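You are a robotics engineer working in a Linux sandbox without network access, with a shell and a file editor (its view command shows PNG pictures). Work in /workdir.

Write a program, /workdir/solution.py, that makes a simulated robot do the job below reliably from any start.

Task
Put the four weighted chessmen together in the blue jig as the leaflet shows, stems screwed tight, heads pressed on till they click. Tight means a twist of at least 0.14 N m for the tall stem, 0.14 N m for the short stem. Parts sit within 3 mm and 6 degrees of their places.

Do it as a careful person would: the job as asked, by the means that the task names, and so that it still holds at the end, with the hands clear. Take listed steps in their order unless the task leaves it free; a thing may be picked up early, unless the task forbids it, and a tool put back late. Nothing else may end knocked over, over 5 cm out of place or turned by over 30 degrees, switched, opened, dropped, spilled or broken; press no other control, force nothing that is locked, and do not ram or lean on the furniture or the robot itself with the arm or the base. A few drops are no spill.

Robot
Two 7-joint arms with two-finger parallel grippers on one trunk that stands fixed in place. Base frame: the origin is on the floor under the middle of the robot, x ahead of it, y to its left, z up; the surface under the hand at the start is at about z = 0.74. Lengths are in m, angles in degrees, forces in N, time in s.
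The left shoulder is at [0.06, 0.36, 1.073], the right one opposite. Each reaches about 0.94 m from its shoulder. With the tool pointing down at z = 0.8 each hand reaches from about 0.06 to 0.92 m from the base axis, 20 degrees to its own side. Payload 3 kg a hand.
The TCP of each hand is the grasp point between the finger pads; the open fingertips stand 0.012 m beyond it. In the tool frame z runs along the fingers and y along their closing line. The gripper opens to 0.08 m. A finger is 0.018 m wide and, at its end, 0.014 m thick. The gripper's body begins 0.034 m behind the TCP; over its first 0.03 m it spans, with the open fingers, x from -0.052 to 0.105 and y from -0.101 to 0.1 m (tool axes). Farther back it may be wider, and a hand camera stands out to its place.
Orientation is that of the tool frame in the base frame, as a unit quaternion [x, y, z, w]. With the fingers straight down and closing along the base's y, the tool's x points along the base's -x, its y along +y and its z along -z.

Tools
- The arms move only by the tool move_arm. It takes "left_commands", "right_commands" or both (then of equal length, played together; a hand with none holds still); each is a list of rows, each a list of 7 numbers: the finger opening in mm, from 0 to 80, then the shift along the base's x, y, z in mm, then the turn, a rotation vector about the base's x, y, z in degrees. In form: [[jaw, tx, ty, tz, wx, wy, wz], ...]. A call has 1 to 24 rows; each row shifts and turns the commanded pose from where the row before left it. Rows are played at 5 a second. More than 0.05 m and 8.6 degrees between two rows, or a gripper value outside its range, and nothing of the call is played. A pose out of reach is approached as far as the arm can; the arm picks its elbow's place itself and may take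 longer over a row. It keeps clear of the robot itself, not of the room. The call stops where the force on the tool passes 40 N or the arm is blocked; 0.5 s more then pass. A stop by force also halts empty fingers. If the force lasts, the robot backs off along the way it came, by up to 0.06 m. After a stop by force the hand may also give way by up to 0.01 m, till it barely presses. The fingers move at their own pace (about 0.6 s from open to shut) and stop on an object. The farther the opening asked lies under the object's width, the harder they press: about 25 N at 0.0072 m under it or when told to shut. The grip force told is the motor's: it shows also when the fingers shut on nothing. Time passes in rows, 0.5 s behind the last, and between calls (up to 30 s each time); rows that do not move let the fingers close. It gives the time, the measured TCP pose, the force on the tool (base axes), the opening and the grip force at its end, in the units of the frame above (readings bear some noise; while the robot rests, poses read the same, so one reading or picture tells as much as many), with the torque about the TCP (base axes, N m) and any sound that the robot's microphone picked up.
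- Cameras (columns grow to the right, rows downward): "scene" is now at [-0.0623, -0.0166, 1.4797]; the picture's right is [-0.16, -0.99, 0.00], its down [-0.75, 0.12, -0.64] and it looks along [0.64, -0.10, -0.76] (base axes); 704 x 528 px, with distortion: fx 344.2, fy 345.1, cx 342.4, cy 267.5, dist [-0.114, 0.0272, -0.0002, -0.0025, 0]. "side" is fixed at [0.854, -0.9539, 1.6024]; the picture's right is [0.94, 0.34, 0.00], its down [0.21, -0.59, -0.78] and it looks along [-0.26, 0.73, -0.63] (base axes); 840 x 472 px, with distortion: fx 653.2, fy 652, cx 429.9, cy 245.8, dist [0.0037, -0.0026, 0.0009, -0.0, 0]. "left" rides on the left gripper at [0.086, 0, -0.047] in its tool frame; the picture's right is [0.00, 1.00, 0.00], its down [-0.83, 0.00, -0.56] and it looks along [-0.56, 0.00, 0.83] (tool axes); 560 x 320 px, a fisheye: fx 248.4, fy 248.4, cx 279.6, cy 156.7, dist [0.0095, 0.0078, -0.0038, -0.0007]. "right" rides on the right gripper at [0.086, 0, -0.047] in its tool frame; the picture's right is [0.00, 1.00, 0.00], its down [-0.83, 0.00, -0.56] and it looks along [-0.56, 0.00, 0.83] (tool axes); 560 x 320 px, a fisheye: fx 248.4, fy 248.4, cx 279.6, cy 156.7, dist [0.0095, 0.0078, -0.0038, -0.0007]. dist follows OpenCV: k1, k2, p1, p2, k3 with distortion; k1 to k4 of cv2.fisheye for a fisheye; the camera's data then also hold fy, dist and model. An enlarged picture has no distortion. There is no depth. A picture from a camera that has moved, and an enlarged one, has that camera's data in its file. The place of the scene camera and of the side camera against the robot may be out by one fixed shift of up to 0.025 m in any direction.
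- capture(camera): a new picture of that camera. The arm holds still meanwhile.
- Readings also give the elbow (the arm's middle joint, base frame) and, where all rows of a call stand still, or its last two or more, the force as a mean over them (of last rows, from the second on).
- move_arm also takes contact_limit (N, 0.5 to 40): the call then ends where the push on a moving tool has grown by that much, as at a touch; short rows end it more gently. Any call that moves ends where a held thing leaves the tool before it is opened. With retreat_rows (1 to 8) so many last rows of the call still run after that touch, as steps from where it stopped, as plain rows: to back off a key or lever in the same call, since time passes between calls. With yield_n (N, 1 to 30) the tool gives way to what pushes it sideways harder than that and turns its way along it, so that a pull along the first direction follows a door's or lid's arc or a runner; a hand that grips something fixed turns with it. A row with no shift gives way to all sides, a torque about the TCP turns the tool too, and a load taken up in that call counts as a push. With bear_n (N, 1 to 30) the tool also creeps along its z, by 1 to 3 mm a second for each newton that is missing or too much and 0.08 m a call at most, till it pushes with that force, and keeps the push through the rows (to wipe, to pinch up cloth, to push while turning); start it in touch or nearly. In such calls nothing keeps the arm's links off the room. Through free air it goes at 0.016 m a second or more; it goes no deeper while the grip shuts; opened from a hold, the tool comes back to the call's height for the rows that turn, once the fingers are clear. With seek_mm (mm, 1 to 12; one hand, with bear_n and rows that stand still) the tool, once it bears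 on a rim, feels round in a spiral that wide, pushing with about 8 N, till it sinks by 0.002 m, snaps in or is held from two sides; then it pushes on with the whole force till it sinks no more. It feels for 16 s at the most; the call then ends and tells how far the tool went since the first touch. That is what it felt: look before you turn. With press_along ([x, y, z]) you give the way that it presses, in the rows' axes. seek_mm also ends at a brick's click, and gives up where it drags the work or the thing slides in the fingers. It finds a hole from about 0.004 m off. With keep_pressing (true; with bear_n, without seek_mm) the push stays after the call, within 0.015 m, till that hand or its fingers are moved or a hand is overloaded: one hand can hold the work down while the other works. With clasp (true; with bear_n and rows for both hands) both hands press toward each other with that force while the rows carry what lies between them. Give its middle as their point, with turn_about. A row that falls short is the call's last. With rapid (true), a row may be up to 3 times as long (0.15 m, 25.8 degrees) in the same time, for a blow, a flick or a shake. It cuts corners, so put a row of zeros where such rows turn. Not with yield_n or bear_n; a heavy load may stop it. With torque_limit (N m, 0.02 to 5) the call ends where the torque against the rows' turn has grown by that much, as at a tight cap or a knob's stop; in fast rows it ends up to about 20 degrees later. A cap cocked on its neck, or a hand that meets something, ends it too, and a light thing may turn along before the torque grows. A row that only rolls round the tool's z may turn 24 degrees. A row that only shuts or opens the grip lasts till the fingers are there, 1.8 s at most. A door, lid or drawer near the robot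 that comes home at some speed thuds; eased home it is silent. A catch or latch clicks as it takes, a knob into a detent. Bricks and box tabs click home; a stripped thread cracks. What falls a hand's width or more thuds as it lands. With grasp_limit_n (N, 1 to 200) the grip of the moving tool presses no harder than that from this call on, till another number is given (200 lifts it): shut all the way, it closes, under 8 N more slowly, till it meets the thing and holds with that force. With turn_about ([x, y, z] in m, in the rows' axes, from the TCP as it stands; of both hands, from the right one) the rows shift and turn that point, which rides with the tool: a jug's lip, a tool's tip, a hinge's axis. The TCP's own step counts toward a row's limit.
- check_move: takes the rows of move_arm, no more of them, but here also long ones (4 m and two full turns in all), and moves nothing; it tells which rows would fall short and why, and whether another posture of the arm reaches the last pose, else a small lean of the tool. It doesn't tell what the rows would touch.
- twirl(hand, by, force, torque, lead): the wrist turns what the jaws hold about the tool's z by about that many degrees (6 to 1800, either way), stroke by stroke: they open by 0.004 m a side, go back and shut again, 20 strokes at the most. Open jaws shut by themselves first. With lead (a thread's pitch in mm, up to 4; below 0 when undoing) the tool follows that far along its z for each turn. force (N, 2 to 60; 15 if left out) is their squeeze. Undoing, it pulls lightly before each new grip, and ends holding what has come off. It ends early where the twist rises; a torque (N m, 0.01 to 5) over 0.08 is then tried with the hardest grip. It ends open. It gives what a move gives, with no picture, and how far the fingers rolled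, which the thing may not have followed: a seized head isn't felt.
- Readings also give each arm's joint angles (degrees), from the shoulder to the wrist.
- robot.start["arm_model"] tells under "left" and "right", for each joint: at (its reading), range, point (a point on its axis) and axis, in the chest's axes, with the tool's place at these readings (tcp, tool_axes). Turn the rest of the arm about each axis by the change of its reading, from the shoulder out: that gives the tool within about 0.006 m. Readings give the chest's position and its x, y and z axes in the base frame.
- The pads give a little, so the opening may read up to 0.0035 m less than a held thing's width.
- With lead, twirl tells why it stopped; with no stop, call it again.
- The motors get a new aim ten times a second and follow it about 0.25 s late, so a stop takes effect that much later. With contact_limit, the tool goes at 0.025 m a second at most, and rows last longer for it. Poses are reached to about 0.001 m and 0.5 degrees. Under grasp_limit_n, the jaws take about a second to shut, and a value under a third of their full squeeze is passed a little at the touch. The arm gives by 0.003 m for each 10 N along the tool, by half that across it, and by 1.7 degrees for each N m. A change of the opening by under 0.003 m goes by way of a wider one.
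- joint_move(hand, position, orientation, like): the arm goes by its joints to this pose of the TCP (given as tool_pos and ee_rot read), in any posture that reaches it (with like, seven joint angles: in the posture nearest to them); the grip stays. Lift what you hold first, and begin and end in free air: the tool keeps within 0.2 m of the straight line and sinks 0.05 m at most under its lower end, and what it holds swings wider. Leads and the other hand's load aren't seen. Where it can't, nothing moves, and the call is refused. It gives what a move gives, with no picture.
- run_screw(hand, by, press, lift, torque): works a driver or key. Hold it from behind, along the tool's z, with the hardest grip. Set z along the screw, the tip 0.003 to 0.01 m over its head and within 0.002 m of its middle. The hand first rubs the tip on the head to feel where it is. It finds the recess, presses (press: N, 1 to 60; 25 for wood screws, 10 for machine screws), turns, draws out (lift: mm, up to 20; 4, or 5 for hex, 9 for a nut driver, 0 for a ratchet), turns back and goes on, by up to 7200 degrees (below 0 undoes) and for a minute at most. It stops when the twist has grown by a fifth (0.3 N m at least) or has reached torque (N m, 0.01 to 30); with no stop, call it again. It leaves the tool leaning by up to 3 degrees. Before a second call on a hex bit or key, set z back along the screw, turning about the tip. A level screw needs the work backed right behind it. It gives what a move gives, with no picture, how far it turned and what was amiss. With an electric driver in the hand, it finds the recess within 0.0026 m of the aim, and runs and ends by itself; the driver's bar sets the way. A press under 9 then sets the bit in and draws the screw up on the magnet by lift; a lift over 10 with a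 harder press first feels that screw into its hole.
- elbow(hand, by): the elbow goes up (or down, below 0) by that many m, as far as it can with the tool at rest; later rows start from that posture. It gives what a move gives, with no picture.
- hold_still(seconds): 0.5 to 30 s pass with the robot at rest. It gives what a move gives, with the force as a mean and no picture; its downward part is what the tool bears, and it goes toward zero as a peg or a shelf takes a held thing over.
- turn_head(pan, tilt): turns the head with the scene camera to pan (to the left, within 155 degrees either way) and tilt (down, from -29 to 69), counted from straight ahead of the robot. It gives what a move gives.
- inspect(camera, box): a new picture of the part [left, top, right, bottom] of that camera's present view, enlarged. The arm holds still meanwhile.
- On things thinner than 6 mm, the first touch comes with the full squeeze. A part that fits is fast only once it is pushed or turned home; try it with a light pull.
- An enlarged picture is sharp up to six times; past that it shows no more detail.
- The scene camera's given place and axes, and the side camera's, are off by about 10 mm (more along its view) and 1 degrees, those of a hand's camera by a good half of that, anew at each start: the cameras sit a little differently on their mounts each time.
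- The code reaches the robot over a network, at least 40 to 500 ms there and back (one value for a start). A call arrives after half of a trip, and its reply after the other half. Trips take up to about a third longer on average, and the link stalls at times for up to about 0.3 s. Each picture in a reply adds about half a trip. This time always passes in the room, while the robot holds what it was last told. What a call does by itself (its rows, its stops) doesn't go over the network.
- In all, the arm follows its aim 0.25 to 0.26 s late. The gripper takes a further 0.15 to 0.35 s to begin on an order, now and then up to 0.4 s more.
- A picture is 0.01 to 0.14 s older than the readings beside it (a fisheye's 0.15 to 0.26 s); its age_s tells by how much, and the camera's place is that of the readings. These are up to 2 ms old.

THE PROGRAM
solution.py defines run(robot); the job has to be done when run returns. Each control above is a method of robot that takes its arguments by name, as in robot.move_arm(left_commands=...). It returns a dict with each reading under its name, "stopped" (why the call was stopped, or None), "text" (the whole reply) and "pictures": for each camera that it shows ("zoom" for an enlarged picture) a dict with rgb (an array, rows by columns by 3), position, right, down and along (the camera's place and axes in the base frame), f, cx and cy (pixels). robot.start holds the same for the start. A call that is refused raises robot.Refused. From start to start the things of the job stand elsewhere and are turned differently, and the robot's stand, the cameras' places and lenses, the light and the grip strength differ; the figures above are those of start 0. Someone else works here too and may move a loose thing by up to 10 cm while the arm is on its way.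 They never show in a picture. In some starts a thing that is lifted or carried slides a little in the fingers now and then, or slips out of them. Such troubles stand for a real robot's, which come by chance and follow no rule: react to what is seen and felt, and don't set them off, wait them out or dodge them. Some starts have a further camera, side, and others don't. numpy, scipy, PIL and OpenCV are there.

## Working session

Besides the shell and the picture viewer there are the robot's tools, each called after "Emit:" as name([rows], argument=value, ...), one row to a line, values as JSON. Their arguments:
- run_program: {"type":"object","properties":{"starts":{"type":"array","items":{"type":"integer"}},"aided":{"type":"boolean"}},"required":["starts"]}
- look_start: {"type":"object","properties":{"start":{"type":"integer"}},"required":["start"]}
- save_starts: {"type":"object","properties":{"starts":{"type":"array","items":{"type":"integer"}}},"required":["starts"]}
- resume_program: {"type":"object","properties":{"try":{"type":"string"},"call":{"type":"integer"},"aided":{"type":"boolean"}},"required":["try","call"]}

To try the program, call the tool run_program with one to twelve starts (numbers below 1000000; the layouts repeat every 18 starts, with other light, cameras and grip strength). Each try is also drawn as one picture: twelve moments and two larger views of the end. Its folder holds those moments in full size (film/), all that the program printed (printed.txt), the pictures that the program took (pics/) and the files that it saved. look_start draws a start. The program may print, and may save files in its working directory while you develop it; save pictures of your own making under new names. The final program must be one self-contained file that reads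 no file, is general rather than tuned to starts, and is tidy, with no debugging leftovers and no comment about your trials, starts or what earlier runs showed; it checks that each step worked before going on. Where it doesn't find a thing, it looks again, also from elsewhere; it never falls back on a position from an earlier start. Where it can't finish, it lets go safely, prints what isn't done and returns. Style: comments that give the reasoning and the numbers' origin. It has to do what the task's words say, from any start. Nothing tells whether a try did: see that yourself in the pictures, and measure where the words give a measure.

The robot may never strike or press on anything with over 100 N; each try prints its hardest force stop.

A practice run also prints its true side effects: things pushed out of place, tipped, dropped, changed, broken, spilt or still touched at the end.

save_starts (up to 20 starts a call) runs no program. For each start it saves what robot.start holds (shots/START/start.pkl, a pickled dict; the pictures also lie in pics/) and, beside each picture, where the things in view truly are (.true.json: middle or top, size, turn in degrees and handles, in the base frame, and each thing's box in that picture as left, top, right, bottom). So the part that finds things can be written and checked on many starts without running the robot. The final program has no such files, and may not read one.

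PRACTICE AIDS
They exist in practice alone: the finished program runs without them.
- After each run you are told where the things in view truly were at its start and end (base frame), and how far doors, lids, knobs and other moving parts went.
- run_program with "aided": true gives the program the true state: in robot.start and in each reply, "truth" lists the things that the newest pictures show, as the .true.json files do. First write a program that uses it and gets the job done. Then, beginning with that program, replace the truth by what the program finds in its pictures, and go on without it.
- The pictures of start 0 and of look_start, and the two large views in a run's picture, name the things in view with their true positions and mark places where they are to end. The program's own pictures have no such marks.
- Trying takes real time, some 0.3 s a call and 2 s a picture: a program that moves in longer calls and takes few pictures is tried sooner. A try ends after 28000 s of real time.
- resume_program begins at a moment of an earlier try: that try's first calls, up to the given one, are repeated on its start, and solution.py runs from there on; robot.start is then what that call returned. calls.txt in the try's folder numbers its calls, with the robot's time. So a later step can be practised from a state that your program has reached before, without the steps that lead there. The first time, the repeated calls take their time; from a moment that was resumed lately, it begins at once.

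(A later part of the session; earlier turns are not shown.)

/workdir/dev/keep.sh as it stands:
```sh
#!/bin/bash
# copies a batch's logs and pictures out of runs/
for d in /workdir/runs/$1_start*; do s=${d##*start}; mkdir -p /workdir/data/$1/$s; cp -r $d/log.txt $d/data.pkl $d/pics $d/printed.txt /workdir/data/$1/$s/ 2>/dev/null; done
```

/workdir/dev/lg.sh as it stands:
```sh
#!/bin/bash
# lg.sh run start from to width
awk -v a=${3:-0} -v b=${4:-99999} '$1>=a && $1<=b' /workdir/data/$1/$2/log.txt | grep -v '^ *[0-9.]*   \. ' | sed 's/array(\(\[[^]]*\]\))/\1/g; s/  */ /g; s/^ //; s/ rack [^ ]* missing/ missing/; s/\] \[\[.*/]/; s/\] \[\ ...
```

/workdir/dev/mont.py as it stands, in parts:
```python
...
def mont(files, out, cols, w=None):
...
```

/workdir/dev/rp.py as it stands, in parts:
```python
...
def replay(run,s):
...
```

Emit:
run_program(starts=[3,13,7,9,26,15], aided=true)

```text
start 3: the program ran to its end; ended at 4052 s after 2413 calls; force stops 0; side effects: wm queen weight on the floor; picture: runs/017_start3/film.png
truly, at the start (base frame, m): large foot middle [0.695, 0.301, 0.757], turned 48.0 degrees; large steel weight middle [0.388, 0.085, 0.745], turned -126.0 degrees; large foot middle [0.531, 0.269, 0.757], turned 22.0 degrees; large steel weight middle [0.843, 0.156, 0.745], turned 127.0 degrees; small foot middle [0.731, 0.209, 0.757], turned -56.0 degrees; small steel weight middle [0.847, 0.36, 0.745], turned 10.0 degrees; small foot middle [0.452, 0.074, 0.757], turned 74.0 degrees; small steel weight middle [0.509, 0.18, 0.745], turned -83.0 degrees; tall stem middle [0.424, -0.392, 0.78], turned -146.0 degrees; king head middle [0.611, -0.262, 0.763], turned -85.0 degrees; tall stem middle [0.455, -0.027, 0.78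], turned 92.0 degrees; queen head middle [0.625, 0.147, 0.756], turned -61.0 degrees; short stem middle [0.443, -0.107, 0.77], turned -44.0 degrees; bishop head middle [0.513, 0.064, 0.756], turned -32.0 degrees; short stem middle [0.601, -0.321, 0.77], turned -77.0 degrees; rook head middle [0.649, -0.085, 0.754], turned -16.0 degrees
truly, at the end (base frame, m): large foot middle [0.594, 0.065, 0.765], turned 30.0 degrees; large steel weight middle [0.595, -0.012, 0.767], turned -173.0 degrees; large foot middle [0.594, -0.012, 0.765], turned 30.0 degrees; large steel weight middle [0.464, 0.838, 0.005], turned -63.0 degrees; small foot middle [0.594, -0.088, 0.765], turned -31.0 degrees; small steel weight middle [0.577, -0.125, 0.764], turned -31.0 degrees; small foot middle [0.594, -0.164, 0.765], turned 90.0 degrees; small steel weight middle [0.594, -0.165, 0.767], turned 87.0 degrees; tall stem middle [0.424, -0.392, 0.78], turned -146.0 degrees; king head middle [0.72, -0.361, 0.763], turned -85.0 degrees; tall stem middle [0.455, -0.027, 0.78], turned 92.0 degrees; queen head middle [0.625, 0.147, 0.756], turned -61.0 degrees; short stem middle [0.443, -0.107, 0.77], turned -44.0 degrees; bishop head middle [0.513, 0.064, 0.756], turned -32.0 degrees; short stem middle [0.601, -0.321, 0.77], turned -77.0 degrees; rook head middle [0.649, -0.085, 0.754], turned -16.0 degrees
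lost steel small weight
lost steel large weight
Not done: the black short stem is not in its place; the black rook head is not in its place; the white short stem is not in its place; the white bishop head is not in its place; the black tall stem is not in its place; the black queen head is not in its place; the white tall stem is not in its place; the white king head is not in its place.

start 13: the program ran to its end; ended at 1702 s after 1001 calls; force stops 0; side effects: none; picture: runs/017_start13/film.png
truly, at the start (base frame, m): large foot middle [0.509, 0.327, 0.757], turned 83.0 degrees; large steel weight middle [0.696, 0.126, 0.745], turned 154.0 degrees; large foot middle [0.737, 0.384, 0.757], turned -121.0 degrees; large steel weight middle [0.412, 0.264, 0.745], turned 153.0 degrees; small foot middle [0.761, 0.19, 0.757], turned -171.0 degrees; small steel weight middle [0.467, 0.164, 0.745], turned 128.0 degrees; small foot middle [0.623, 0.208, 0.757], turned 69.0 degrees; small steel weight middle [0.694, 0.305, 0.745], turned -137.0 degrees; tall stem middle [0.471, -0.144, 0.78], turned 176.0 degrees; king head middle [0.505, -0.005, 0.763], turned -175.0 degrees; tall stem middle [0.444, -0.286, 0.78], turned -2.0 degrees; queen head middle [0.477, -0.066, 0.756], turned -56.0 degrees; short stem middle [0.728, -0.276, 0.77], turned -167.0 degrees; bishop head middle [0.401, 0.153, 0.756], turned -163.0 degrees; short stem middle [0.566, -0.322, 0.77], turned 3.0 degrees; rook head middle [0.518, -0.209, 0.754], turned -167.0 degrees
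truly, at the end (base frame, m): large foot middle [0.594, 0.064, 0.765], turned 90.0 degrees; large steel weight middle [0.594, -0.012, 0.767], turned 10.0 degrees; large foot middle [0.594, -0.012, 0.765], turned -150.0 degrees; large steel weight middle [0.594, 0.065, 0.767], turned -174.0 degrees; small foot middle [0.594, -0.088, 0.765], turned -150.0 degrees; small steel weight middle [0.594, -0.165, 0.767], turned -45.0 degrees; small foot middle [0.594, -0.165, 0.765], turned 30.0 degrees; small steel weight middle [0.593, -0.087, 0.767], turned 178.0 degrees; tall stem middle [0.471, -0.144, 0.78], turned 176.0 degrees; king head middle [0.408, 0.022, 0.763], turned -165.0 degrees; tall stem middle [0.444, -0.286, 0.78], turned -2.0 degrees; queen head middle [0.477, -0.066, 0.756], turned -56.0 degrees; short stem middle [0.728, -0.276, 0.77], turned -167.0 degrees; bishop head middle [0.401, 0.153, 0.756], turned -163.0 degrees; short stem middle [0.566, -0.322, 0.77], turned 3.0 degrees; rook head middle [0.518, -0.209, 0.754], turned -167.0 degrees
Not done: the black short stem is not in its place; the black rook head is not in its place; the white short stem is not in its place; the white bishop head is not in its place; the black tall stem is not in its place; the black queen head is not in its place; the white tall stem is not in its place; the white king head is not in its place.

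start 7: the program ran to its end; ended at 1354 s after 839 calls; force stops 0; side effects: none; picture: runs/017_start7/film.png
truly, at the start (base frame, m): large foot middle [0.568, 0.464, 0.757], turned 47.0 degrees; large steel weight middle [0.527, 0.31, 0.745], turned 143.0 degrees; large foot middle [0.693, 0.21, 0.757], turned 44.0 degrees; large steel weight middle [0.583, 0.289, 0.745], turned -58.0 degrees; small foot middle [0.432, 0.026, 0.757], turned -171.0 degrees; small steel weight middle [0.662, 0.384, 0.745], turned -68.0 degrees; small foot middle [0.752, 0.323, 0.757], turned 158.0 degrees; small steel weight middle [0.459, 0.242, 0.745], turned -10.0 degrees; tall stem middle [0.635, -0.35, 0.78], turned 27.0 degrees; king head middle [0.756, -0.157, 0.763], turned 110.0 degrees; tall stem middle [0.465, -0.226, 0.78], turned -102.0 degrees; queen head middle [0.715, 0.14, 0.756], turned 81.0 degrees; short stem middle [0.479, -0.095, 0.77], turned -26.0 degrees; bishop head middle [0.529, 0.051, 0.756], turned -33.0 degrees; short stem middle [0.832, -0.288, 0.77], turned 128.0 degrees; rook head middle [0.786, 0.142, 0.754], turned 44.0 degrees
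truly, at the end (base frame, m): large foot middle [0.594, 0.115, 0.765], turned 90.0 degrees; large steel weight middle [0.527, 0.31, 0.745], turned 143.0 degrees; large foot middle [0.594, 0.038, 0.765], turned 31.0 degrees; large steel weight middle [0.583, 0.289, 0.745], turned -58.0 degrees; small foot middle [0.594, -0.038, 0.765], turned -150.0 degrees; small steel weight middle [0.662, 0.384, 0.745], turned -68.0 degrees; small foot middle [0.594, -0.114, 0.765], turned -150.0 degrees; small steel weight middle [0.459, 0.242, 0.745], turned -10.0 degrees; tall stem middle [0.635, -0.35, 0.78], turned 27.0 degrees; king head middle [0.756, -0.157, 0.763], turned 110.0 degrees; tall stem middle [0.465, -0.226, 0.78], turned -102.0 degrees; queen head middle [0.715, 0.14, 0.756], turned 81.0 degrees; short stem middle [0.479, -0.095, 0.77], turned -26.0 degrees; bishop head middle [0.529, 0.051, 0.756], turned -33.0 degrees; short stem middle [0.832, -0.288, 0.77], turned 128.0 degrees; rook head middle [0.786, 0.142, 0.754], turned 44.0 degrees
Not done: the steel small weight is not in its place; the black short stem is not in its place; the black rook head is not in its place; the steel small weight is not in its place; the white short stem is not in its place; the white bishop head is not in its place; the steel large weight is not in its place; the black tall stem is not in its place; the black queen head is not in its place; the steel large weight is not in its place; the white tall stem is not in its place; the white king head is not in its place.

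start 9: the program ran to its end; ended at 1261 s after 823 calls; force stops 0; side effects: none; picture: runs/017_start9/film.png
truly, at the start (base frame, m): large foot middle [0.811, 0.27, 0.757], turned 135.0 degrees; large steel weight middle [0.583, 0.223, 0.745], turned 142.0 degrees; large foot middle [0.401, 0.008, 0.757], turned 41.0 degrees; large steel weight middle [0.578, 0.165, 0.745], turned 160.0 degrees; small foot middle [0.67, 0.39, 0.757], turned 106.0 degrees; small steel weight middle [0.388, 0.198, 0.745], turned 21.0 degrees; small foot middle [0.462, 0.26, 0.757], turned 19.0 degrees; small steel weight middle [0.693, 0.171, 0.745], turned -169.0 degrees; tall stem middle [0.692, -0.228, 0.78], turned 86.0 degrees; king head middle [0.748, 0.149, 0.763], turned -48.0 degrees; tall stem middle [0.643, -0.289, 0.78], turned 64.0 degrees; queen head middle [0.431, -0.18, 0.756], turned 78.0 degrees; short stem middle [0.765, -0.122, 0.77], turned 71.0 degrees; bishop head middle [0.515, -0.072, 0.756], turned -6.0 degrees; short stem middle [0.658, -0.349, 0.77], turned -170.0 degrees; rook head middle [0.66, 0.001, 0.754], turned 175.0 degrees
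truly, at the end (base frame, m): large foot middle [0.594, 0.064, 0.765], turned 150.0 degrees; large steel weight middle [0.583, 0.223, 0.745], turned 142.0 degrees; large foot middle [0.594, -0.012, 0.765], turned -150.0 degrees; large steel weight middle [0.578, 0.165, 0.745], turned 160.0 degrees; small foot middle [0.595, -0.088, 0.765], turned 90.0 degrees; small steel weight middle [0.388, 0.198, 0.745], turned 21.0 degrees; small foot middle [0.594, -0.164, 0.765], turned 30.0 degrees; small steel weight middle [0.693, 0.171, 0.745], turned -169.0 degrees; tall stem middle [0.692, -0.228, 0.78], turned 86.0 degrees; king head middle [0.748, 0.149, 0.763], turned -48.0 degrees; tall stem middle [0.643, -0.289, 0.78], turned 64.0 degrees; queen head middle [0.431, -0.18, 0.756], turned 78.0 degrees; short stem middle [0.765, -0.122, 0.77], turned 71.0 degrees; bishop head middle [0.515, -0.072, 0.756], turned -6.0 degrees; short stem middle [0.658, -0.349, 0.77], turned -170.0 degrees; rook head middle [0.432, 0.023, 0.754], turned 175.0 degrees
Not done: the steel small weight is not in its place; the black short stem is not in its place; the black rook head is not in its place; the steel small weight is not in its place; the white short stem is not in its place; the white bishop head is not in its place; the steel large weight is not in its place; the black tall stem is not in its place; the black queen head is not in its place; the steel large weight is not in its place; the white tall stem is not in its place; the white king head is not in its place.

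start 26: the program ran to its end; ended at 1674 s after 1120 calls; force stops 0; side effects: none; picture: runs/017_start26/film.png
truly, at the start (base frame, m): large foot middle [0.692, 0.09, 0.757], turned -35.0 degrees; large steel weight middle [0.614, 0.209, 0.745], turned 172.0 degrees; large foot middle [0.473, -0.092, 0.757], turned -157.0 degrees; large steel weight middle [0.603, -0.338, 0.745], turned -160.0 degrees; small foot middle [0.775, 0.127, 0.757], turned 128.0 degrees; small steel weight middle [0.435, 0.116, 0.745], turned -156.0 degrees; small foot middle [0.484, -0.013, 0.757], turned -91.0 degrees; small steel weight middle [0.495, 0.243, 0.745], turned -153.0 degrees; tall stem middle [0.721, -0.395, 0.78], turned -22.0 degrees; king head middle [0.749, -0.221, 0.763], turned -5.0 degrees; tall stem middle [0.414, -0.386, 0.78], turned 100.0 degrees; queen head middle [0.814, -0.077, 0.756], turned -44.0 degrees; short stem middle [0.533, -0.519, 0.77], turned 180.0 degrees; bishop head middle [0.725, -0.111, 0.764], turned -75.0 degrees; short stem middle [0.789, -0.277, 0.77], turned -158.0 degrees; rook head middle [0.509, -0.157, 0.754], turned -107.0 degrees
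truly, at the end (base frame, m): large foot middle [0.594, 0.014, 0.765], turned -31.0 degrees; large steel weight middle [0.595, -0.062, 0.767], turned 172.0 degrees; large foot middle [0.594, -0.062, 0.765], turned -151.0 degrees; large steel weight middle [0.594, 0.015, 0.767], turned -165.0 degrees; small foot middle [0.594, -0.138, 0.765], turned 88.0 degrees; small steel weight middle [0.594, -0.214, 0.767], turned -157.0 degrees; small foot middle [0.595, -0.214, 0.765], turned -90.0 degrees; small steel weight middle [0.594, -0.138, 0.767], turned -154.0 degrees; tall stem middle [0.594, 0.014, 0.802], turned -77.0 degrees; king head middle [0.594, 0.014, 0.857], turned -91.0 degrees; tall stem middle [0.594, -0.062, 0.802], turned 45.0 degrees; queen head middle [0.594, -0.062, 0.85], turned -46.0 degrees; short stem middle [0.594, -0.138, 0.792], turned 123.0 degrees; bishop head middle [0.594, -0.138, 0.83], turned -86.0 degrees; short stem middle [0.595, -0.214, 0.792], turned 149.0 degrees; rook head middle [0.595, -0.214, 0.828], turned -90.0 degrees
Trying again: the right hand was stopped: stopped in row 15 (right hand): the held thing left the tool; the commanded pose is now the measured one.
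Trying again: the right hand was stopped: stopped in row 4 (right hand): the held thing left the tool; the commanded pose is now the measured one.
All four chessmen stand finished in the jig.

start 15: the program ran to its end; ended at 1774 s after 1139 calls; force stops 0; side effects: none; picture: runs/017_start15/film.png
truly, at the start (base frame, m): large foot middle [0.39, 0.0, 0.757], turned 162.0 degrees; large steel weight middle [0.463, -0.089, 0.745], turned 89.0 degrees; large foot middle [0.708, 0.342, 0.757], turned -71.0 degrees; large steel weight middle [0.61, 0.199, 0.745], turned 101.0 degrees; small foot middle [0.609, 0.104, 0.757], turned 163.0 degrees; small steel weight middle [0.746, 0.214, 0.745], turned -140.0 degrees; small foot middle [0.66, 0.264, 0.757], turned -142.0 degrees; small steel weight middle [0.474, -0.141, 0.745], turned -179.0 degrees; tall stem middle [0.719, -0.458, 0.78], turned -179.0 degrees; king head middle [0.397, -0.152, 0.763], turned -16.0 degrees; tall stem middle [0.609, -0.403, 0.78], turned 29.0 degrees; queen head middle [0.785, -0.005, 0.752], turned -64.0 degrees; short stem middle [0.669, -0.169, 0.77], turned 144.0 degrees; bishop head middle [0.671, -0.373, 0.756], turned 35.0 degrees; short stem middle [0.522, -0.348, 0.77], turned -147.0 degrees; rook head middle [0.749, 0.112, 0.754], turned -56.0 degrees
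truly, at the end (base frame, m): large foot middle [0.594, -0.036, 0.765], turned 149.0 degrees; large steel weight middle [0.594, -0.112, 0.767], turned 90.0 degrees; large foot middle [0.594, -0.112, 0.765], turned -91.0 degrees; large steel weight middle [0.594, -0.036, 0.767], turned 101.0 degrees; small foot middle [0.594, -0.188, 0.765], turned 148.0 degrees; small steel weight middle [0.594, -0.188, 0.767], turned -143.0 degrees; small foot middle [0.594, -0.264, 0.765], turned -150.0 degrees; small steel weight middle [0.595, -0.264, 0.767], turned 180.0 degrees; tall stem middle [0.594, -0.036, 0.802], turned 127.0 degrees; king head middle [0.594, -0.036, 0.857], turned -90.0 degrees; tall stem middle [0.594, -0.112, 0.802], turned -25.0 degrees; queen head middle [0.594, -0.112, 0.85], turned -90.0 degrees; short stem middle [0.594, -0.188, 0.792], turned 89.0 degrees; bishop head middle [0.594, -0.188, 0.83], turned -88.0 degrees; short stem middle [0.594, -0.264, 0.792], turned 158.0 degrees; rook head middle [0.594, -0.264, 0.828], turned -91.0 degrees
Trying again: there is no room to put the black queen head down.
All four chessmen stand finished in the jig.
```

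```bash
cd /workdir; dev/keep.sh 017; ls data/017/*; for s in 3 13 7 9; do echo == $s; grep -E 'DROP|RESULT|TROUBLE|END|CRASH' data/017/$s/log.txt | cut -c1-190; done
```

```text
data/017/13:
data.pkl
log.txt
pics
printed.txt

data/017/15:
data.pkl
log.txt
pics
printed.txt

data/017/26:
data.pkl
log.txt
pics
printed.txt

data/017/3:
data.pkl
log.txt
pics
printed.txt

data/017/7:
data.pkl
log.txt
pics
printed.txt

data/017/9:
data.pkl
log.txt
pics
printed.txt
== 3
 223.8 RESULT ok black small foot 0 81
 272.5 RESULT ok white small foot 0 49
 316.8 RESULT ok black large foot 0 44
 322.7 TROUBLE king 0 the white large foot is not where it was seen
 446.4 RESULT ok white large foot 1 130
 487.1 DROP steel small weight [-144.2   -5.    53.3]
 490.8 TROUBLE rook 1 injected drop
 655.2 RESULT ok steel small weight 1 209
 691.6 DROP steel small weight [-94.4  29.5  50.3]
 695.3 TROUBLE bishop 1 injected drop
1055.1 TROUBLE bishop 1 the steel small weight is not where it was seen
1432.5 TROUBLE bishop 1 the steel small weight is not where it was seen
1805.9 TROUBLE bishop 1 the steel small weight is not where it was seen
2165.4 TROUBLE bishop 1 the left hand was stopped: stopped in row 8 (left hand): the force on the tool changed by as much as was asked; the commanded pose now lies on the row's line, as far 
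2165.4 RESULT lost steel small weight
2265.8 DROP steel large weight [ -7.3 -13.9  57.9]
2270.0 TROUBLE queen 1 injected drop
2450.0 RESULT ok steel large weight 1 274
2522.0 DROP steel large weight [163.4  -0.8  39.2]
2526.0 TROUBLE king 1 injected drop
2955.2 TROUBLE king 1 the steel large weight is not where it was seen
3314.2 TROUBLE king 1 no steel large weight is to be seen
3638.5 TROUBLE king 1 no steel large weight is to be seen
4042.4 TROUBLE king 1 the steel large weight is not where it was seen
4042.4 RESULT lost steel large weight
4051.6 END cpu 1043.83 pictures 885
== 13
 300.6 RESULT ok black small foot 0 76
 357.4 RESULT ok white small foot 0 57
 393.3 TROUBLE queen 0 the left hand was stopped: stopped in row 15 (left hand): the held thing left the tool; the commanded pose is now the measured one
 543.4 RESULT ok black large foot 1 186
 595.6 RESULT ok white large foot 0 52
 632.6 DROP steel small weight [-138.     8.1   53. ]
 637.1 TROUBLE rook 1 injected drop
 852.0 RESULT ok steel small weight 1 256
 891.5 DROP steel small weight [ 5.5 34.2 53. ]
 895.8 TROUBLE bishop 1 injected drop
1217.6 RESULT ok steel small weight 1 366
1255.5 DROP steel large weight [ 64.8 -30.8  54.2]
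1259.8 TROUBLE queen 1 injected drop
1442.9 RESULT ok steel large weight 1 225
1481.2 DROP steel large weight [153.5  -7.2  32.7]
1485.7 TROUBLE king 1 injected drop
1691.7 RESULT ok steel large weight 1 249
1702.2 END cpu 270.03 pictures 256
== 7
 197.8 DROP black small foot [-82.4 -37.2  26.3]
 201.8 TROUBLE rook 0 injected drop
 460.6 RESULT ok black small foot 1 319
 483.0 DROP white small foot [-63.4  -3.2  41.6]
 487.3 TROUBLE bishop 0 injected drop
 689.8 RESULT ok white small foot 1 229
 716.0 DROP black large foot [97.3 47.9 47.1]
 719.8 TROUBLE queen 0 injected drop
 997.8 TROUBLE queen 0 the black large foot is not where it was seen
1163.9 RESULT ok black large foot 2 474
1193.4 DROP white large foot [ 77.8 -20.3  52. ]
1197.3 TROUBLE king 0 injected drop
1344.8 RESULT ok white large foot 1 181
1353.7 END cpu 356.2 pictures 250
== 9
 171.4 DROP black small foot [-72.3  -9.7  30.4]
 175.0 TROUBLE rook 0 injected drop
 288.3 RESULT ok black small foot 1 166
 320.0 DROP white small foot [-26.7 -24.5  29.4]
 323.4 TROUBLE bishop 0 injected drop
 432.5 RESULT ok white small foot 1 144
 458.0 DROP black large foot [ 13.6 -41.2  38. ]
 462.2 TROUBLE queen 0 injected drop
 961.5 TROUBLE queen 0 the black large foot is not where it was seen
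1065.7 RESULT ok black large foot 2 633
1095.2 DROP white large foot [149.4  -3.1  24.8]
1098.9 TROUBLE king 0 injected drop
1253.5 RESULT ok white large foot 1 188
1261.1 END cpu 443.45 pictures 249
```

```bash
cd /workdir; for s in 26 15; do echo == $s; grep -E 'twist|TROUBLE|END|CRASH|turn error|final' data/017/$s/log.txt | grep -v '   \. ' | cut -c1-230; done
```

```text
== 26
 414.5 TROUBLE ('bishop', 1) the right hand was stopped: stopped in row 15 (right hand): the held thing left the tool; the commanded pose is now the measured one
 782.9 twist 0.24 [ 3  1 13 14 15 15 21 16 27 23 24 22]
 948.0 twist 0.24 [ 1  0  0  0 10  9 10 12 13 15 21 19 23 24 21 25]
1120.4 twist 0.23 [-1 -5 -2  4 13 15 14 12 12 12 10 11 10  5  9 13 20 16 18 23 22 25 21 23 21]
1295.4 twist 0.22 [14 19 19 21 18 19 17 12 18 10 13 13 13 10 12 14 18 21 25 21 22 22]
1320.0 TROUBLE ('rook', 3) the right hand was stopped: stopped in row 4 (right hand): the held thing left the tool; the commanded pose is now the measured one
1440.4 turn error 0.1 0.73
1510.3 turn error -25.9 0.39
1531.0 turn error -2.9 0.73
1614.5 turn error 2.1 0.82
1667.0 turn error 1.1 0.51
1671.7 final black rook head pic 233 score 0.78 moved [ 0.9 -0.4 -0.4] [-0.  -0.2  0. ] true-found [-0.6  0.3 -0.2] yaw 0 tilt 0
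1671.7 final white bishop head pic 234 score 0.63 moved [-0.9  0.3  0.3] [ 0.1  0.7 -0. ] true-found [ 0.4 -0.5 -0.9] yaw -176 tilt 0
1671.7 final black queen head pic 235 score 0.72 moved [ 0.6  0.1 -0.1] [ 0.7  0.4 -0. ] true-found [-1.1 -0.3 -1. ] yaw -1 tilt 0
1671.7 final white king head pic 236 score 0.7 moved [-0.4  0.1  0.2] [ 0.1  1.6 -0. ] true-found [ 0.1 -0.3 -0.8] yaw -1 tilt 0
1671.7 END cpu 201.08 pictures 236
== 15
 741.2 twist 0.26 [ 4  4 26 27 25 23]
 910.9 twist 0.21 [ 0 -2  6 20 24 20 20 22]
1075.2 twist 0.26 [ 2  2  2  5 20 22 26 26 25 27]
1250.3 twist 0.27 [ 0 -4 -1  3 28 28 25 25]
1342.5 turn error 1.1 0.74
1388.2 turn error -122.9 0.34
1409.8 turn error -6.9 0.5
1425.3 turn error 0.1 0.72
1523.7 TROUBLE ('queen', 3) there is no room to put the black queen head down
1726.5 turn error -0.9 0.85
1766.1 turn error 0.1 0.64
1771.2 final black rook head pic 214 score 0.77 moved [ 0.6 -0.1 -0.2] [ 0.1  0.  -0. ] true-found [-0.9 -0.6  0. ] yaw -1 tilt 0
1771.2 final white bishop head pic 215 score 0.62 moved [-0.8  0.3  0.2] [ 0.   0.7 -0. ] true-found [ 0.6 -1.1 -0.4] yaw -178 tilt 0
1771.2 final black queen head pic 216 score 0.69 moved [ 0.6 -0.   0. ] [-0.3  0.3 -0. ] true-found [-0.6 -0.7 -0.7] yaw 0 tilt 1
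1771.2 final white king head pic 217 score 0.79 moved [-0.4 -0.1  0.2] [-0.1  1.3 -0. ] true-found [ 0.5 -0.6 -0.4] yaw 0 tilt 0
1771.2 END cpu 226.8 pictures 217
```

```bash
cd /workdir; dev/lg.sh 017 3 690 1440 220 | head -70
```

```text
691.6 DROP steel small weight [-94.4 29.5 50.3]
695.3 TROUBLE bishop 1 injected drop
752.9 stock 10 weakest [] missing [('small weight', 'steel')]
785.7 examined [ 561.5 -160.8] pic 149 3 steel small weight [ 594. -163.8 767.8] tilt 0 score 0.65 true-found [ 0. -1.2 -0.8] tilt 180
835.1 examined [560. 60.] pic 161 3 white bishop head [512.7 64.6 756.8] tilt 0 score 0.81 true-found [ 0.3 -0.6 -0.8] tilt 0
863.1 examined [ 594.4 -163.1] pic 167 3 steel small weight [ 594. -163.8 767.8] tilt 0 score 0.65 true-found [ 0. -1.2 -0.8] tilt 180
885.2 examined [594.3 -87.1] pic 173 3 black rook head [649. -84.5 754.8] tilt 0 score 0.66 true-found [ 0. -0.5 -0.8] tilt 0
950.2 examined [706.3 -77.8] pic 191 3 black rook head [649. -84.5 754.8] tilt 0 score 0.66 true-found [ 0. -0.5 -0.8] tilt 0
1017.8 stock 11 weakest ['steel small weight [584. -90. 774.] 91 0.39'] missing []
1017.8 move steel small weight [584.4 -90.5 774.3] left [ 574.6 -90.5 780.9 -179.4 -26. ] None tilt 90.93 cost 206.0 to [ 432. -240. 740.8] 0.0
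1055.1 locate steel small weight pic 210 score 0.84 moved [ 0.9 0. -0. ] [-0.1 10. -0.5] true-found [ -3.2 -34.5 -9.2] yaw 139 tilt 90
1055.1 TROUBLE bishop 1 the steel small weight is not where it was seen
1114.5 stock 10 weakest [] missing [('small weight', 'steel')]
1166.9 examined [ 562. -162.] pic 241 3 steel small weight [ 594. -163.7 767.8] tilt 0 score 0.64 true-found [ 0. -1.3 -0.8] tilt 180
1188.1 examined [ 630.8 -335.3] pic 247 3 black short stem [ 601.7 -320. 762.8] tilt 0 score 0.87 true-found [-0.7 -1. -1.3] tilt 0
1209.8 examined [594.3 -87.1] pic 253 3 black rook head [649.3 -84.5 754.8] tilt 0 score 0.66 true-found [-0.3 -0.5 -0.8] tilt 0
1230.7 examined [ 594.4 -163.1] pic 259 3 steel small weight [ 594.3 -163.8 767.8] tilt 0 score 0.72 true-found [-0.3 -1.2 -0.8] tilt 180
1309.3 examined [706. -78.] pic 277 3 black rook head [649.3 -84.5 754.8] tilt 0 score 0.66 true-found [-0.3 -0.5 -0.8] tilt 0
1396.2 stock 11 weakest ['steel small weight [565. -91. 773.] 89 0.39'] missing []
1396.2 move steel small weight [564.7 -90.6 773. ] left [572.3 -90.5 780.5 180.8 8. ] None tilt 89.32 cost 106.63 to [ 432. -240. 740.8] 0.0
1432.5 locate steel small weight pic 300 score 0.51 moved [-0.9 1.1 -0. ] [-0.3 7.2 -0.9] true-found [ 8.1 -35.6 -8.1] yaw 151 tilt 90
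1432.5 TROUBLE bishop 1 the steel small weight is not where it was seen
```

```bash
cd /workdir; dev/lg.sh 017 26 1296 1440 220; awk '$1>1300 && $1<1325' data/017/26/log.txt | cut -c1-200; echo; dev/lg.sh 017 15 1426 1730 220
```

```text
1300.0 at home white tall stem pic 155 score 0.89 moved [ 0.1 0.1 -0.2] [0.4 0.2 0. ] true-found [-0.4 -0.2 -0.9] yaw -167 tilt 0
1300.0 move black rook head [ 509.5 -157.6 740.6] right [ 509.5 -157.6 759.6 -15. 0. ] None tilt 0.04 cost 0.0 to [ 594.7 -213.8 814.6] 0.0
1306.4 locate black rook head pic 158 score 0.73 moved [ 1. -0.1 0. ] [ 0. 0. -2.2] true-found [-1.5 0.6 -0.6] yaw 0 tilt 0
1316.4 gripped black rook head width 26.0 opening 25.0
1320.0 TROUBLE ('rook', 3) the right hand was stopped: stopped in row 4 (right hand): the held thing left the tool; the commanded pose is now the measured one
1373.2 stock 3 weakest [] missing [('bishop head', 'white')]
1398.4 examined [ 725.6 -110.9] pic 183 3 white bishop head [ 725.6 -110.9 764.6] tilt 0 score 0.58 true-found [-0.6 -0.1 -0.6] tilt 0
1398.4 stock 4 weakest ['white bishop head [ 728. -109. 750.] 8 0.45'] missing []
1398.4 move black rook head [ 510.3 -156.8 740.6] right [ 510.3 -156.8 759.6 7.2 0. ] None tilt 0.02 cost 0.0 to [ 594.7 -213.8 814.6] 0.0
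1409.1 locate black rook head pic 186 score 0.74 moved [0.6 0.4 0. ] [ 0. 0. -0.2] true-found [-1.9 -0.6 -0.6] yaw -1 tilt 0
1417.2 gripped black rook head width 26.0 opening 25.4
1422.1 in hand black rook head pic 188 score 0.62 moved [0. 0. 0.] [0. 0. 0.] true-found [-1.8 0.4 -0.4] yaw 0 tilt 0
1430.2 touched at 0.2 [0.6 0.1]
1432.8 pressed to -0.4 True
1438.3 at home black rook head pic 190 score 0.77 moved [ 0.5 -0.1 0.8] [0. 0. 0.] true-found [-0.2 -0.1 -1.4] yaw 0 tilt 0
1305.4   . r [ 510.  -158.7  835.4  -15.2    0.2] F [0.3 0.8 1.4] Tz -0.03 o 40.8 q [  3. 139.  40.] 
1306.4   . r [ 509.8 -158.5  835.2  -14.9    0.1] F [-0.2  1.   0.4] Tz -0.01 o 40.8 q [  3. 139.  40.] 
1306.4 locate black rook head pic 158 score 0.73 moved [ 1.  -0.1  0. ] [ 0.   0.  -2.2] true-found [-1.5  0.6 -0.6] yaw 0 tilt 0
1308.4   . r [ 509.9 -157.6  835.1  -16.7    0.3] F [-0.6  0.6 -0.4] Tz -0.04 o 40.8 q [  2. 139.  43.] 
1309.1   . r [ 510.4 -157.6  834.   -17.2    0.1] F [-0.4  0.3  1. ] Tz 0.0 o 40.8 q [  2. 138.  43.] 
1309.9   . r [ 510.9 -157.5  835.4  -17.2   -0.5] F [ 0.3 -0.2 -0.4] Tz 0.01 o 40.8 q [  3. 138.  42.] 
1313.5   . r [ 510.8 -156.7  760.5  -17.2   -0.4] F [-0.2  0.4  0.4] Tz -0.01 o 40.8 q [  2. 136.  43.] 
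1314.2   . r [ 510.6 -158.2  759.8  -16.8    0.2] F [ 0.4 -0.6  0. ] Tz 0.01 o 40.8 q [  1. 136.  43.] 
1315.0   . r [ 510.5 -158.   759.5  -16.7    0.3] F [-0.1 -0.4 -0.4] Tz 0.01 o 40.8 q [  1. 136.  43.] 
1316.4   . r [ 510.4 -157.9  759.5  -17.1   -0.1] F [ 0.3  0.5 -0.2] Tz 0.0 o 25.0 q [  1. 136.  43.] 
1316.4 gripped black rook head width 26.0 opening 25.0
1318.9   . r [ 510.  -157.7  822.2  -17.1   -0.1] F [-0.3 -0.1  0.8] Tz 0.03 o 25.3 q [  2. 138.  42.] 
1320.0   . r [ 532.4 -172.   823.6  -12.9   -0.1] F [ 0.1 -0.7 -0.1] Tz 0.0 o 0.0 q [  2. 135.  36.] ['stopped in row 4 (right hand): the held thing left the tool; the commanded pose is now the measur
1320.0 TROUBLE ('rook', 3) the right hand was stopped: stopped in row 4 (right hand): the held thing left the tool; the commanded pose is now the measured one
1321.1   . r [ 531.7 -170.8  823.   -12.7   -0.1] F [-0.4 -0.1  0. ] Tz -0.02 o 0.0 q [  2. 135.  36.] 
1322.5   . r [ 531.7 -170.8  823.   -12.7   -0.1] F [ 0.2  0.3 -0.1] Tz -0.03 o 38.3 q [  2. 135.  36.] 
1324.2   . r [ 531.3 -170.6  930.1  -12.7   -0.1] F [ 0.2  0.3 -0.2] Tz -0.01 o 38.3 q [  3. 135.  35.] 

1440.5 locate black queen head pic 157 score 0.89 moved [ 0.3 -0.5 0.4] [ 1.2 -2.1 1.4] true-found [-0.5 -0.6 -0.6] yaw -12 tilt 82
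1450.1 gripped black queen head width 27.99 opening 26.3
1459.8 in hand black queen head pic 159 score 0.84 moved [0. 0. 0.] [0. 0. 0.] true-found [ 0.9 -0.6 -0.9] yaw -12 tilt 84
1466.3 move black queen head [720.1 120.7 750. ] left [694.8 129.9 757. 340. 26. ] None tilt 82.0 cost 156.0 to [720. 120. 740.2] 0.0
1504.2 locate black queen head pic 162 score 0.94 moved [ 2. -1.5 0.7] [1. 0.4 1.7] true-found [-0.8 -0.7 -0.9] yaw -17 tilt 81
1523.7 gripped black queen head width 28.0 opening 26.4
1523.7 TROUBLE ('queen', 3) there is no room to put the black queen head down
1528.7 in hand black queen head pic 164 score 0.76 moved [0. 0. 0.] [0. 0. 0.] true-found [-0.4 -0.8 0.2] yaw -18 tilt 81
1593.3 stock 1 weakest [] missing [('queen head', 'black')]
1622.5 examined [703.1 127.2] pic 189 3 black queen head [701.5 127.6 752.6] tilt 82 score 0.55 true-found [ 0.2 -0.7 -0.2] tilt 82
1622.5 stock 2 weakest ['black queen head [719. 120. 750.] 82 0.55'] missing []
1622.5 move black queen head [718.8 120.3 749.8] left [694. 130.8 756.7 337. 22. ] None tilt 81.56 cost 132.0 to [720. 120. 740.2] 0.0
1663.1 locate black queen head pic 192 score 0.92 moved [ 1.3 -0.2 0.5] [ 0.5 -1.5 1.2] true-found [-1.1 -0.4 -0.8] yaw -13 tilt 82
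1669.9 gripped black queen head width 27.85 opening 26.4
1677.4 in hand black queen head pic 194 score 0.82 moved [0. 0. 0.] [0. 0. 0.] true-found [-0.6 0.1 0.1] yaw -6 tilt 6
1686.6 move black queen head [720.2 122.5 740.2] left [720.2 122.5 766.2 -14.9 0. ] None tilt 0.0 cost 0.0 to [ 594. -111.3 834.2] 0.0
1694.6 locate black queen head pic 197 score 0.9 moved [0.7 0.7 0. ] [ 0. 0. -6.8] true-found [-0.9 -0.2 -0.7] yaw 1 tilt 0
1705.3 gripped black queen head width 28.0 opening 26.6
1712.1 in hand black queen head pic 199 score 0.78 moved [0. 0. 0.] [0. 0. 0.] true-found [-0.7 -0.5 -0.6] yaw 0 tilt 0
1716.0 touched at -0.1 [ 0.1 -0.6]
1718.6 pressed to -0.3 True
1724.2 at home black queen head pic 201 score 0.71 moved [-0.2 0.2 1.2] [ 0. 0. -0.] true-found [ 0.1 -1. -1.9] yaw 0 tilt 1
1726.5 at home black queen head pic 203 score 0.71 moved [-0.2 0.2 1.4] [-0. 0. -0.] true-found [ 0.2 -1. -2.1] yaw 0 tilt 1
1726.5 turn error -0.9 0.85
1726.5 move white king head [ 397.5 -151.2 740.2] left [ 397.5 -151.2 765.2 276.9 0. ] None tilt 0.05 cost 0.0 to [593.9 -35.3 834.2] 0.0
```

```bash
cd /workdir; cat dev/rp.py dev/mont.py; ls data/017/3/pics | head -5; ls data/017/3/pics | wc -l; df -h /workdir | tail -1
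```

```text
from lib import *
import pickle,glob,os
def replay(run,s):
    d=f'/workdir/data/{run}/{s}'; D=pickle.load(open(d+'/data.pkl','rb'))
    files=[f for f in sorted(glob.glob(d+'/pics/*.png'),key=lambda f:int(os.path.basename(f).split('_')[0])) if not os.path.basename(f).startswith('000_')]
    assert len(files)==len(D['pics']),(len(files),len(D['pics']))
    D['files']=files
    if 'mounts' not in D:
        m={c:np.zeros(6) for c in ('scene','left','right')}; D['mounts']=m
        n=next(i for i,p in enumerate(D['pics']) if i>12 and (p['camera']=='scene' or p.get('name')=='zoom'))
        V=[view(D,i+1) for i in range(n)]; V=[v for i,v in enumerate(V) if i<9 or v.lens.get('model')=='fisheye']
        j=calibrate(spot_jig(V[0],740),V[1:],m); D['jig']=(j.at,j.axes); pickle.dump(D,open(d+'/data.pkl','wb'))
    return D
def view(D,n):
    p=dict(D['pics'][n-1]); p['rgb']=cv2.imread(D['files'][n-1])[:,:,::-1].copy(); return View(p,p['camera'],D['mounts'][p['camera']])
def thing_of(f,which='found'): return Thing(KINDS[f['kind']],f['tone'],*f[which][:2])
import sys, cv2, numpy as np
def mont(files, out, cols, w=None):
    ims=[cv2.imread(f) if isinstance(f,str) else f for f in files]
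    if w: ims=[cv2.resize(i,(w,int(i.shape[0]*w/i.shape[1])),interpolation=cv2.INTER_AREA) for i in ims]
    H=max(i.shape[0] for i in ims); W=max(i.shape[1] for i in ims)
    rows=(len(ims)+cols-1)//cols
    m=np.zeros((rows*H,cols*W,3),np.uint8)
    for k,i in enumerate(ims):
        m[k//cols*H:k//cols*H+i.shape[0],k%cols*W:k%cols*W+i.shape[1]]=i
        if isinstance(files[k],str): cv2.putText(m,files[k].split('/')[-1][:-4],(k%cols*W+4,k//cols*H+14),0,0.45,(0,0,255),1)
    cv2.imwrite(out,m)
if __name__=='__main__':
    mont(sys.argv[4:],sys.argv[1],int(sys.argv[2]),int(sys.argv[3]))
000_left.json
000_left.png
000_right.json
000_right.png
000_scene.json
1778
/dev/vda        252G  9.7G   72G  12% /
```

```bash
cd /workdir/dev; export OMP_NUM_THREADS=1; python3 - <<'E'
from rp import *
D=replay('017',3)
ims=[]
for n in (145,147,149,163,165,167,169,171,173,210,300,237):
    im=cv2.imread(D['files'][n-1]); im=cv2.resize(im,(400,int(400*im.shape[0]/im.shape[1]))); cv2.putText(im,str(n),(5,20),0,0.7,(0,0,255),2); ims.append(im)
mont(ims,'/tmp/m.png',4)
print([t for t in D['pics'][166]['truth'] if 'small steel' in t['name']])
E
```

```text
[{'name': 'small steel weight', 'centre': [0.577, -0.125, 0.765], 'size': [0.023, 0.023, 0.01], 'yaw': -31.0, 'tilt': 90, 'foot_top_z': [0.751, 0.778]}, {'name': 'small steel weight', 'centre': [0.594, -0.165, 0.767], 'size': [0.023, 0.023, 0.01], 'yaw': 87.0, 'tilt': 180, 'foot_top_z': [0.762, 0.772]}]
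```

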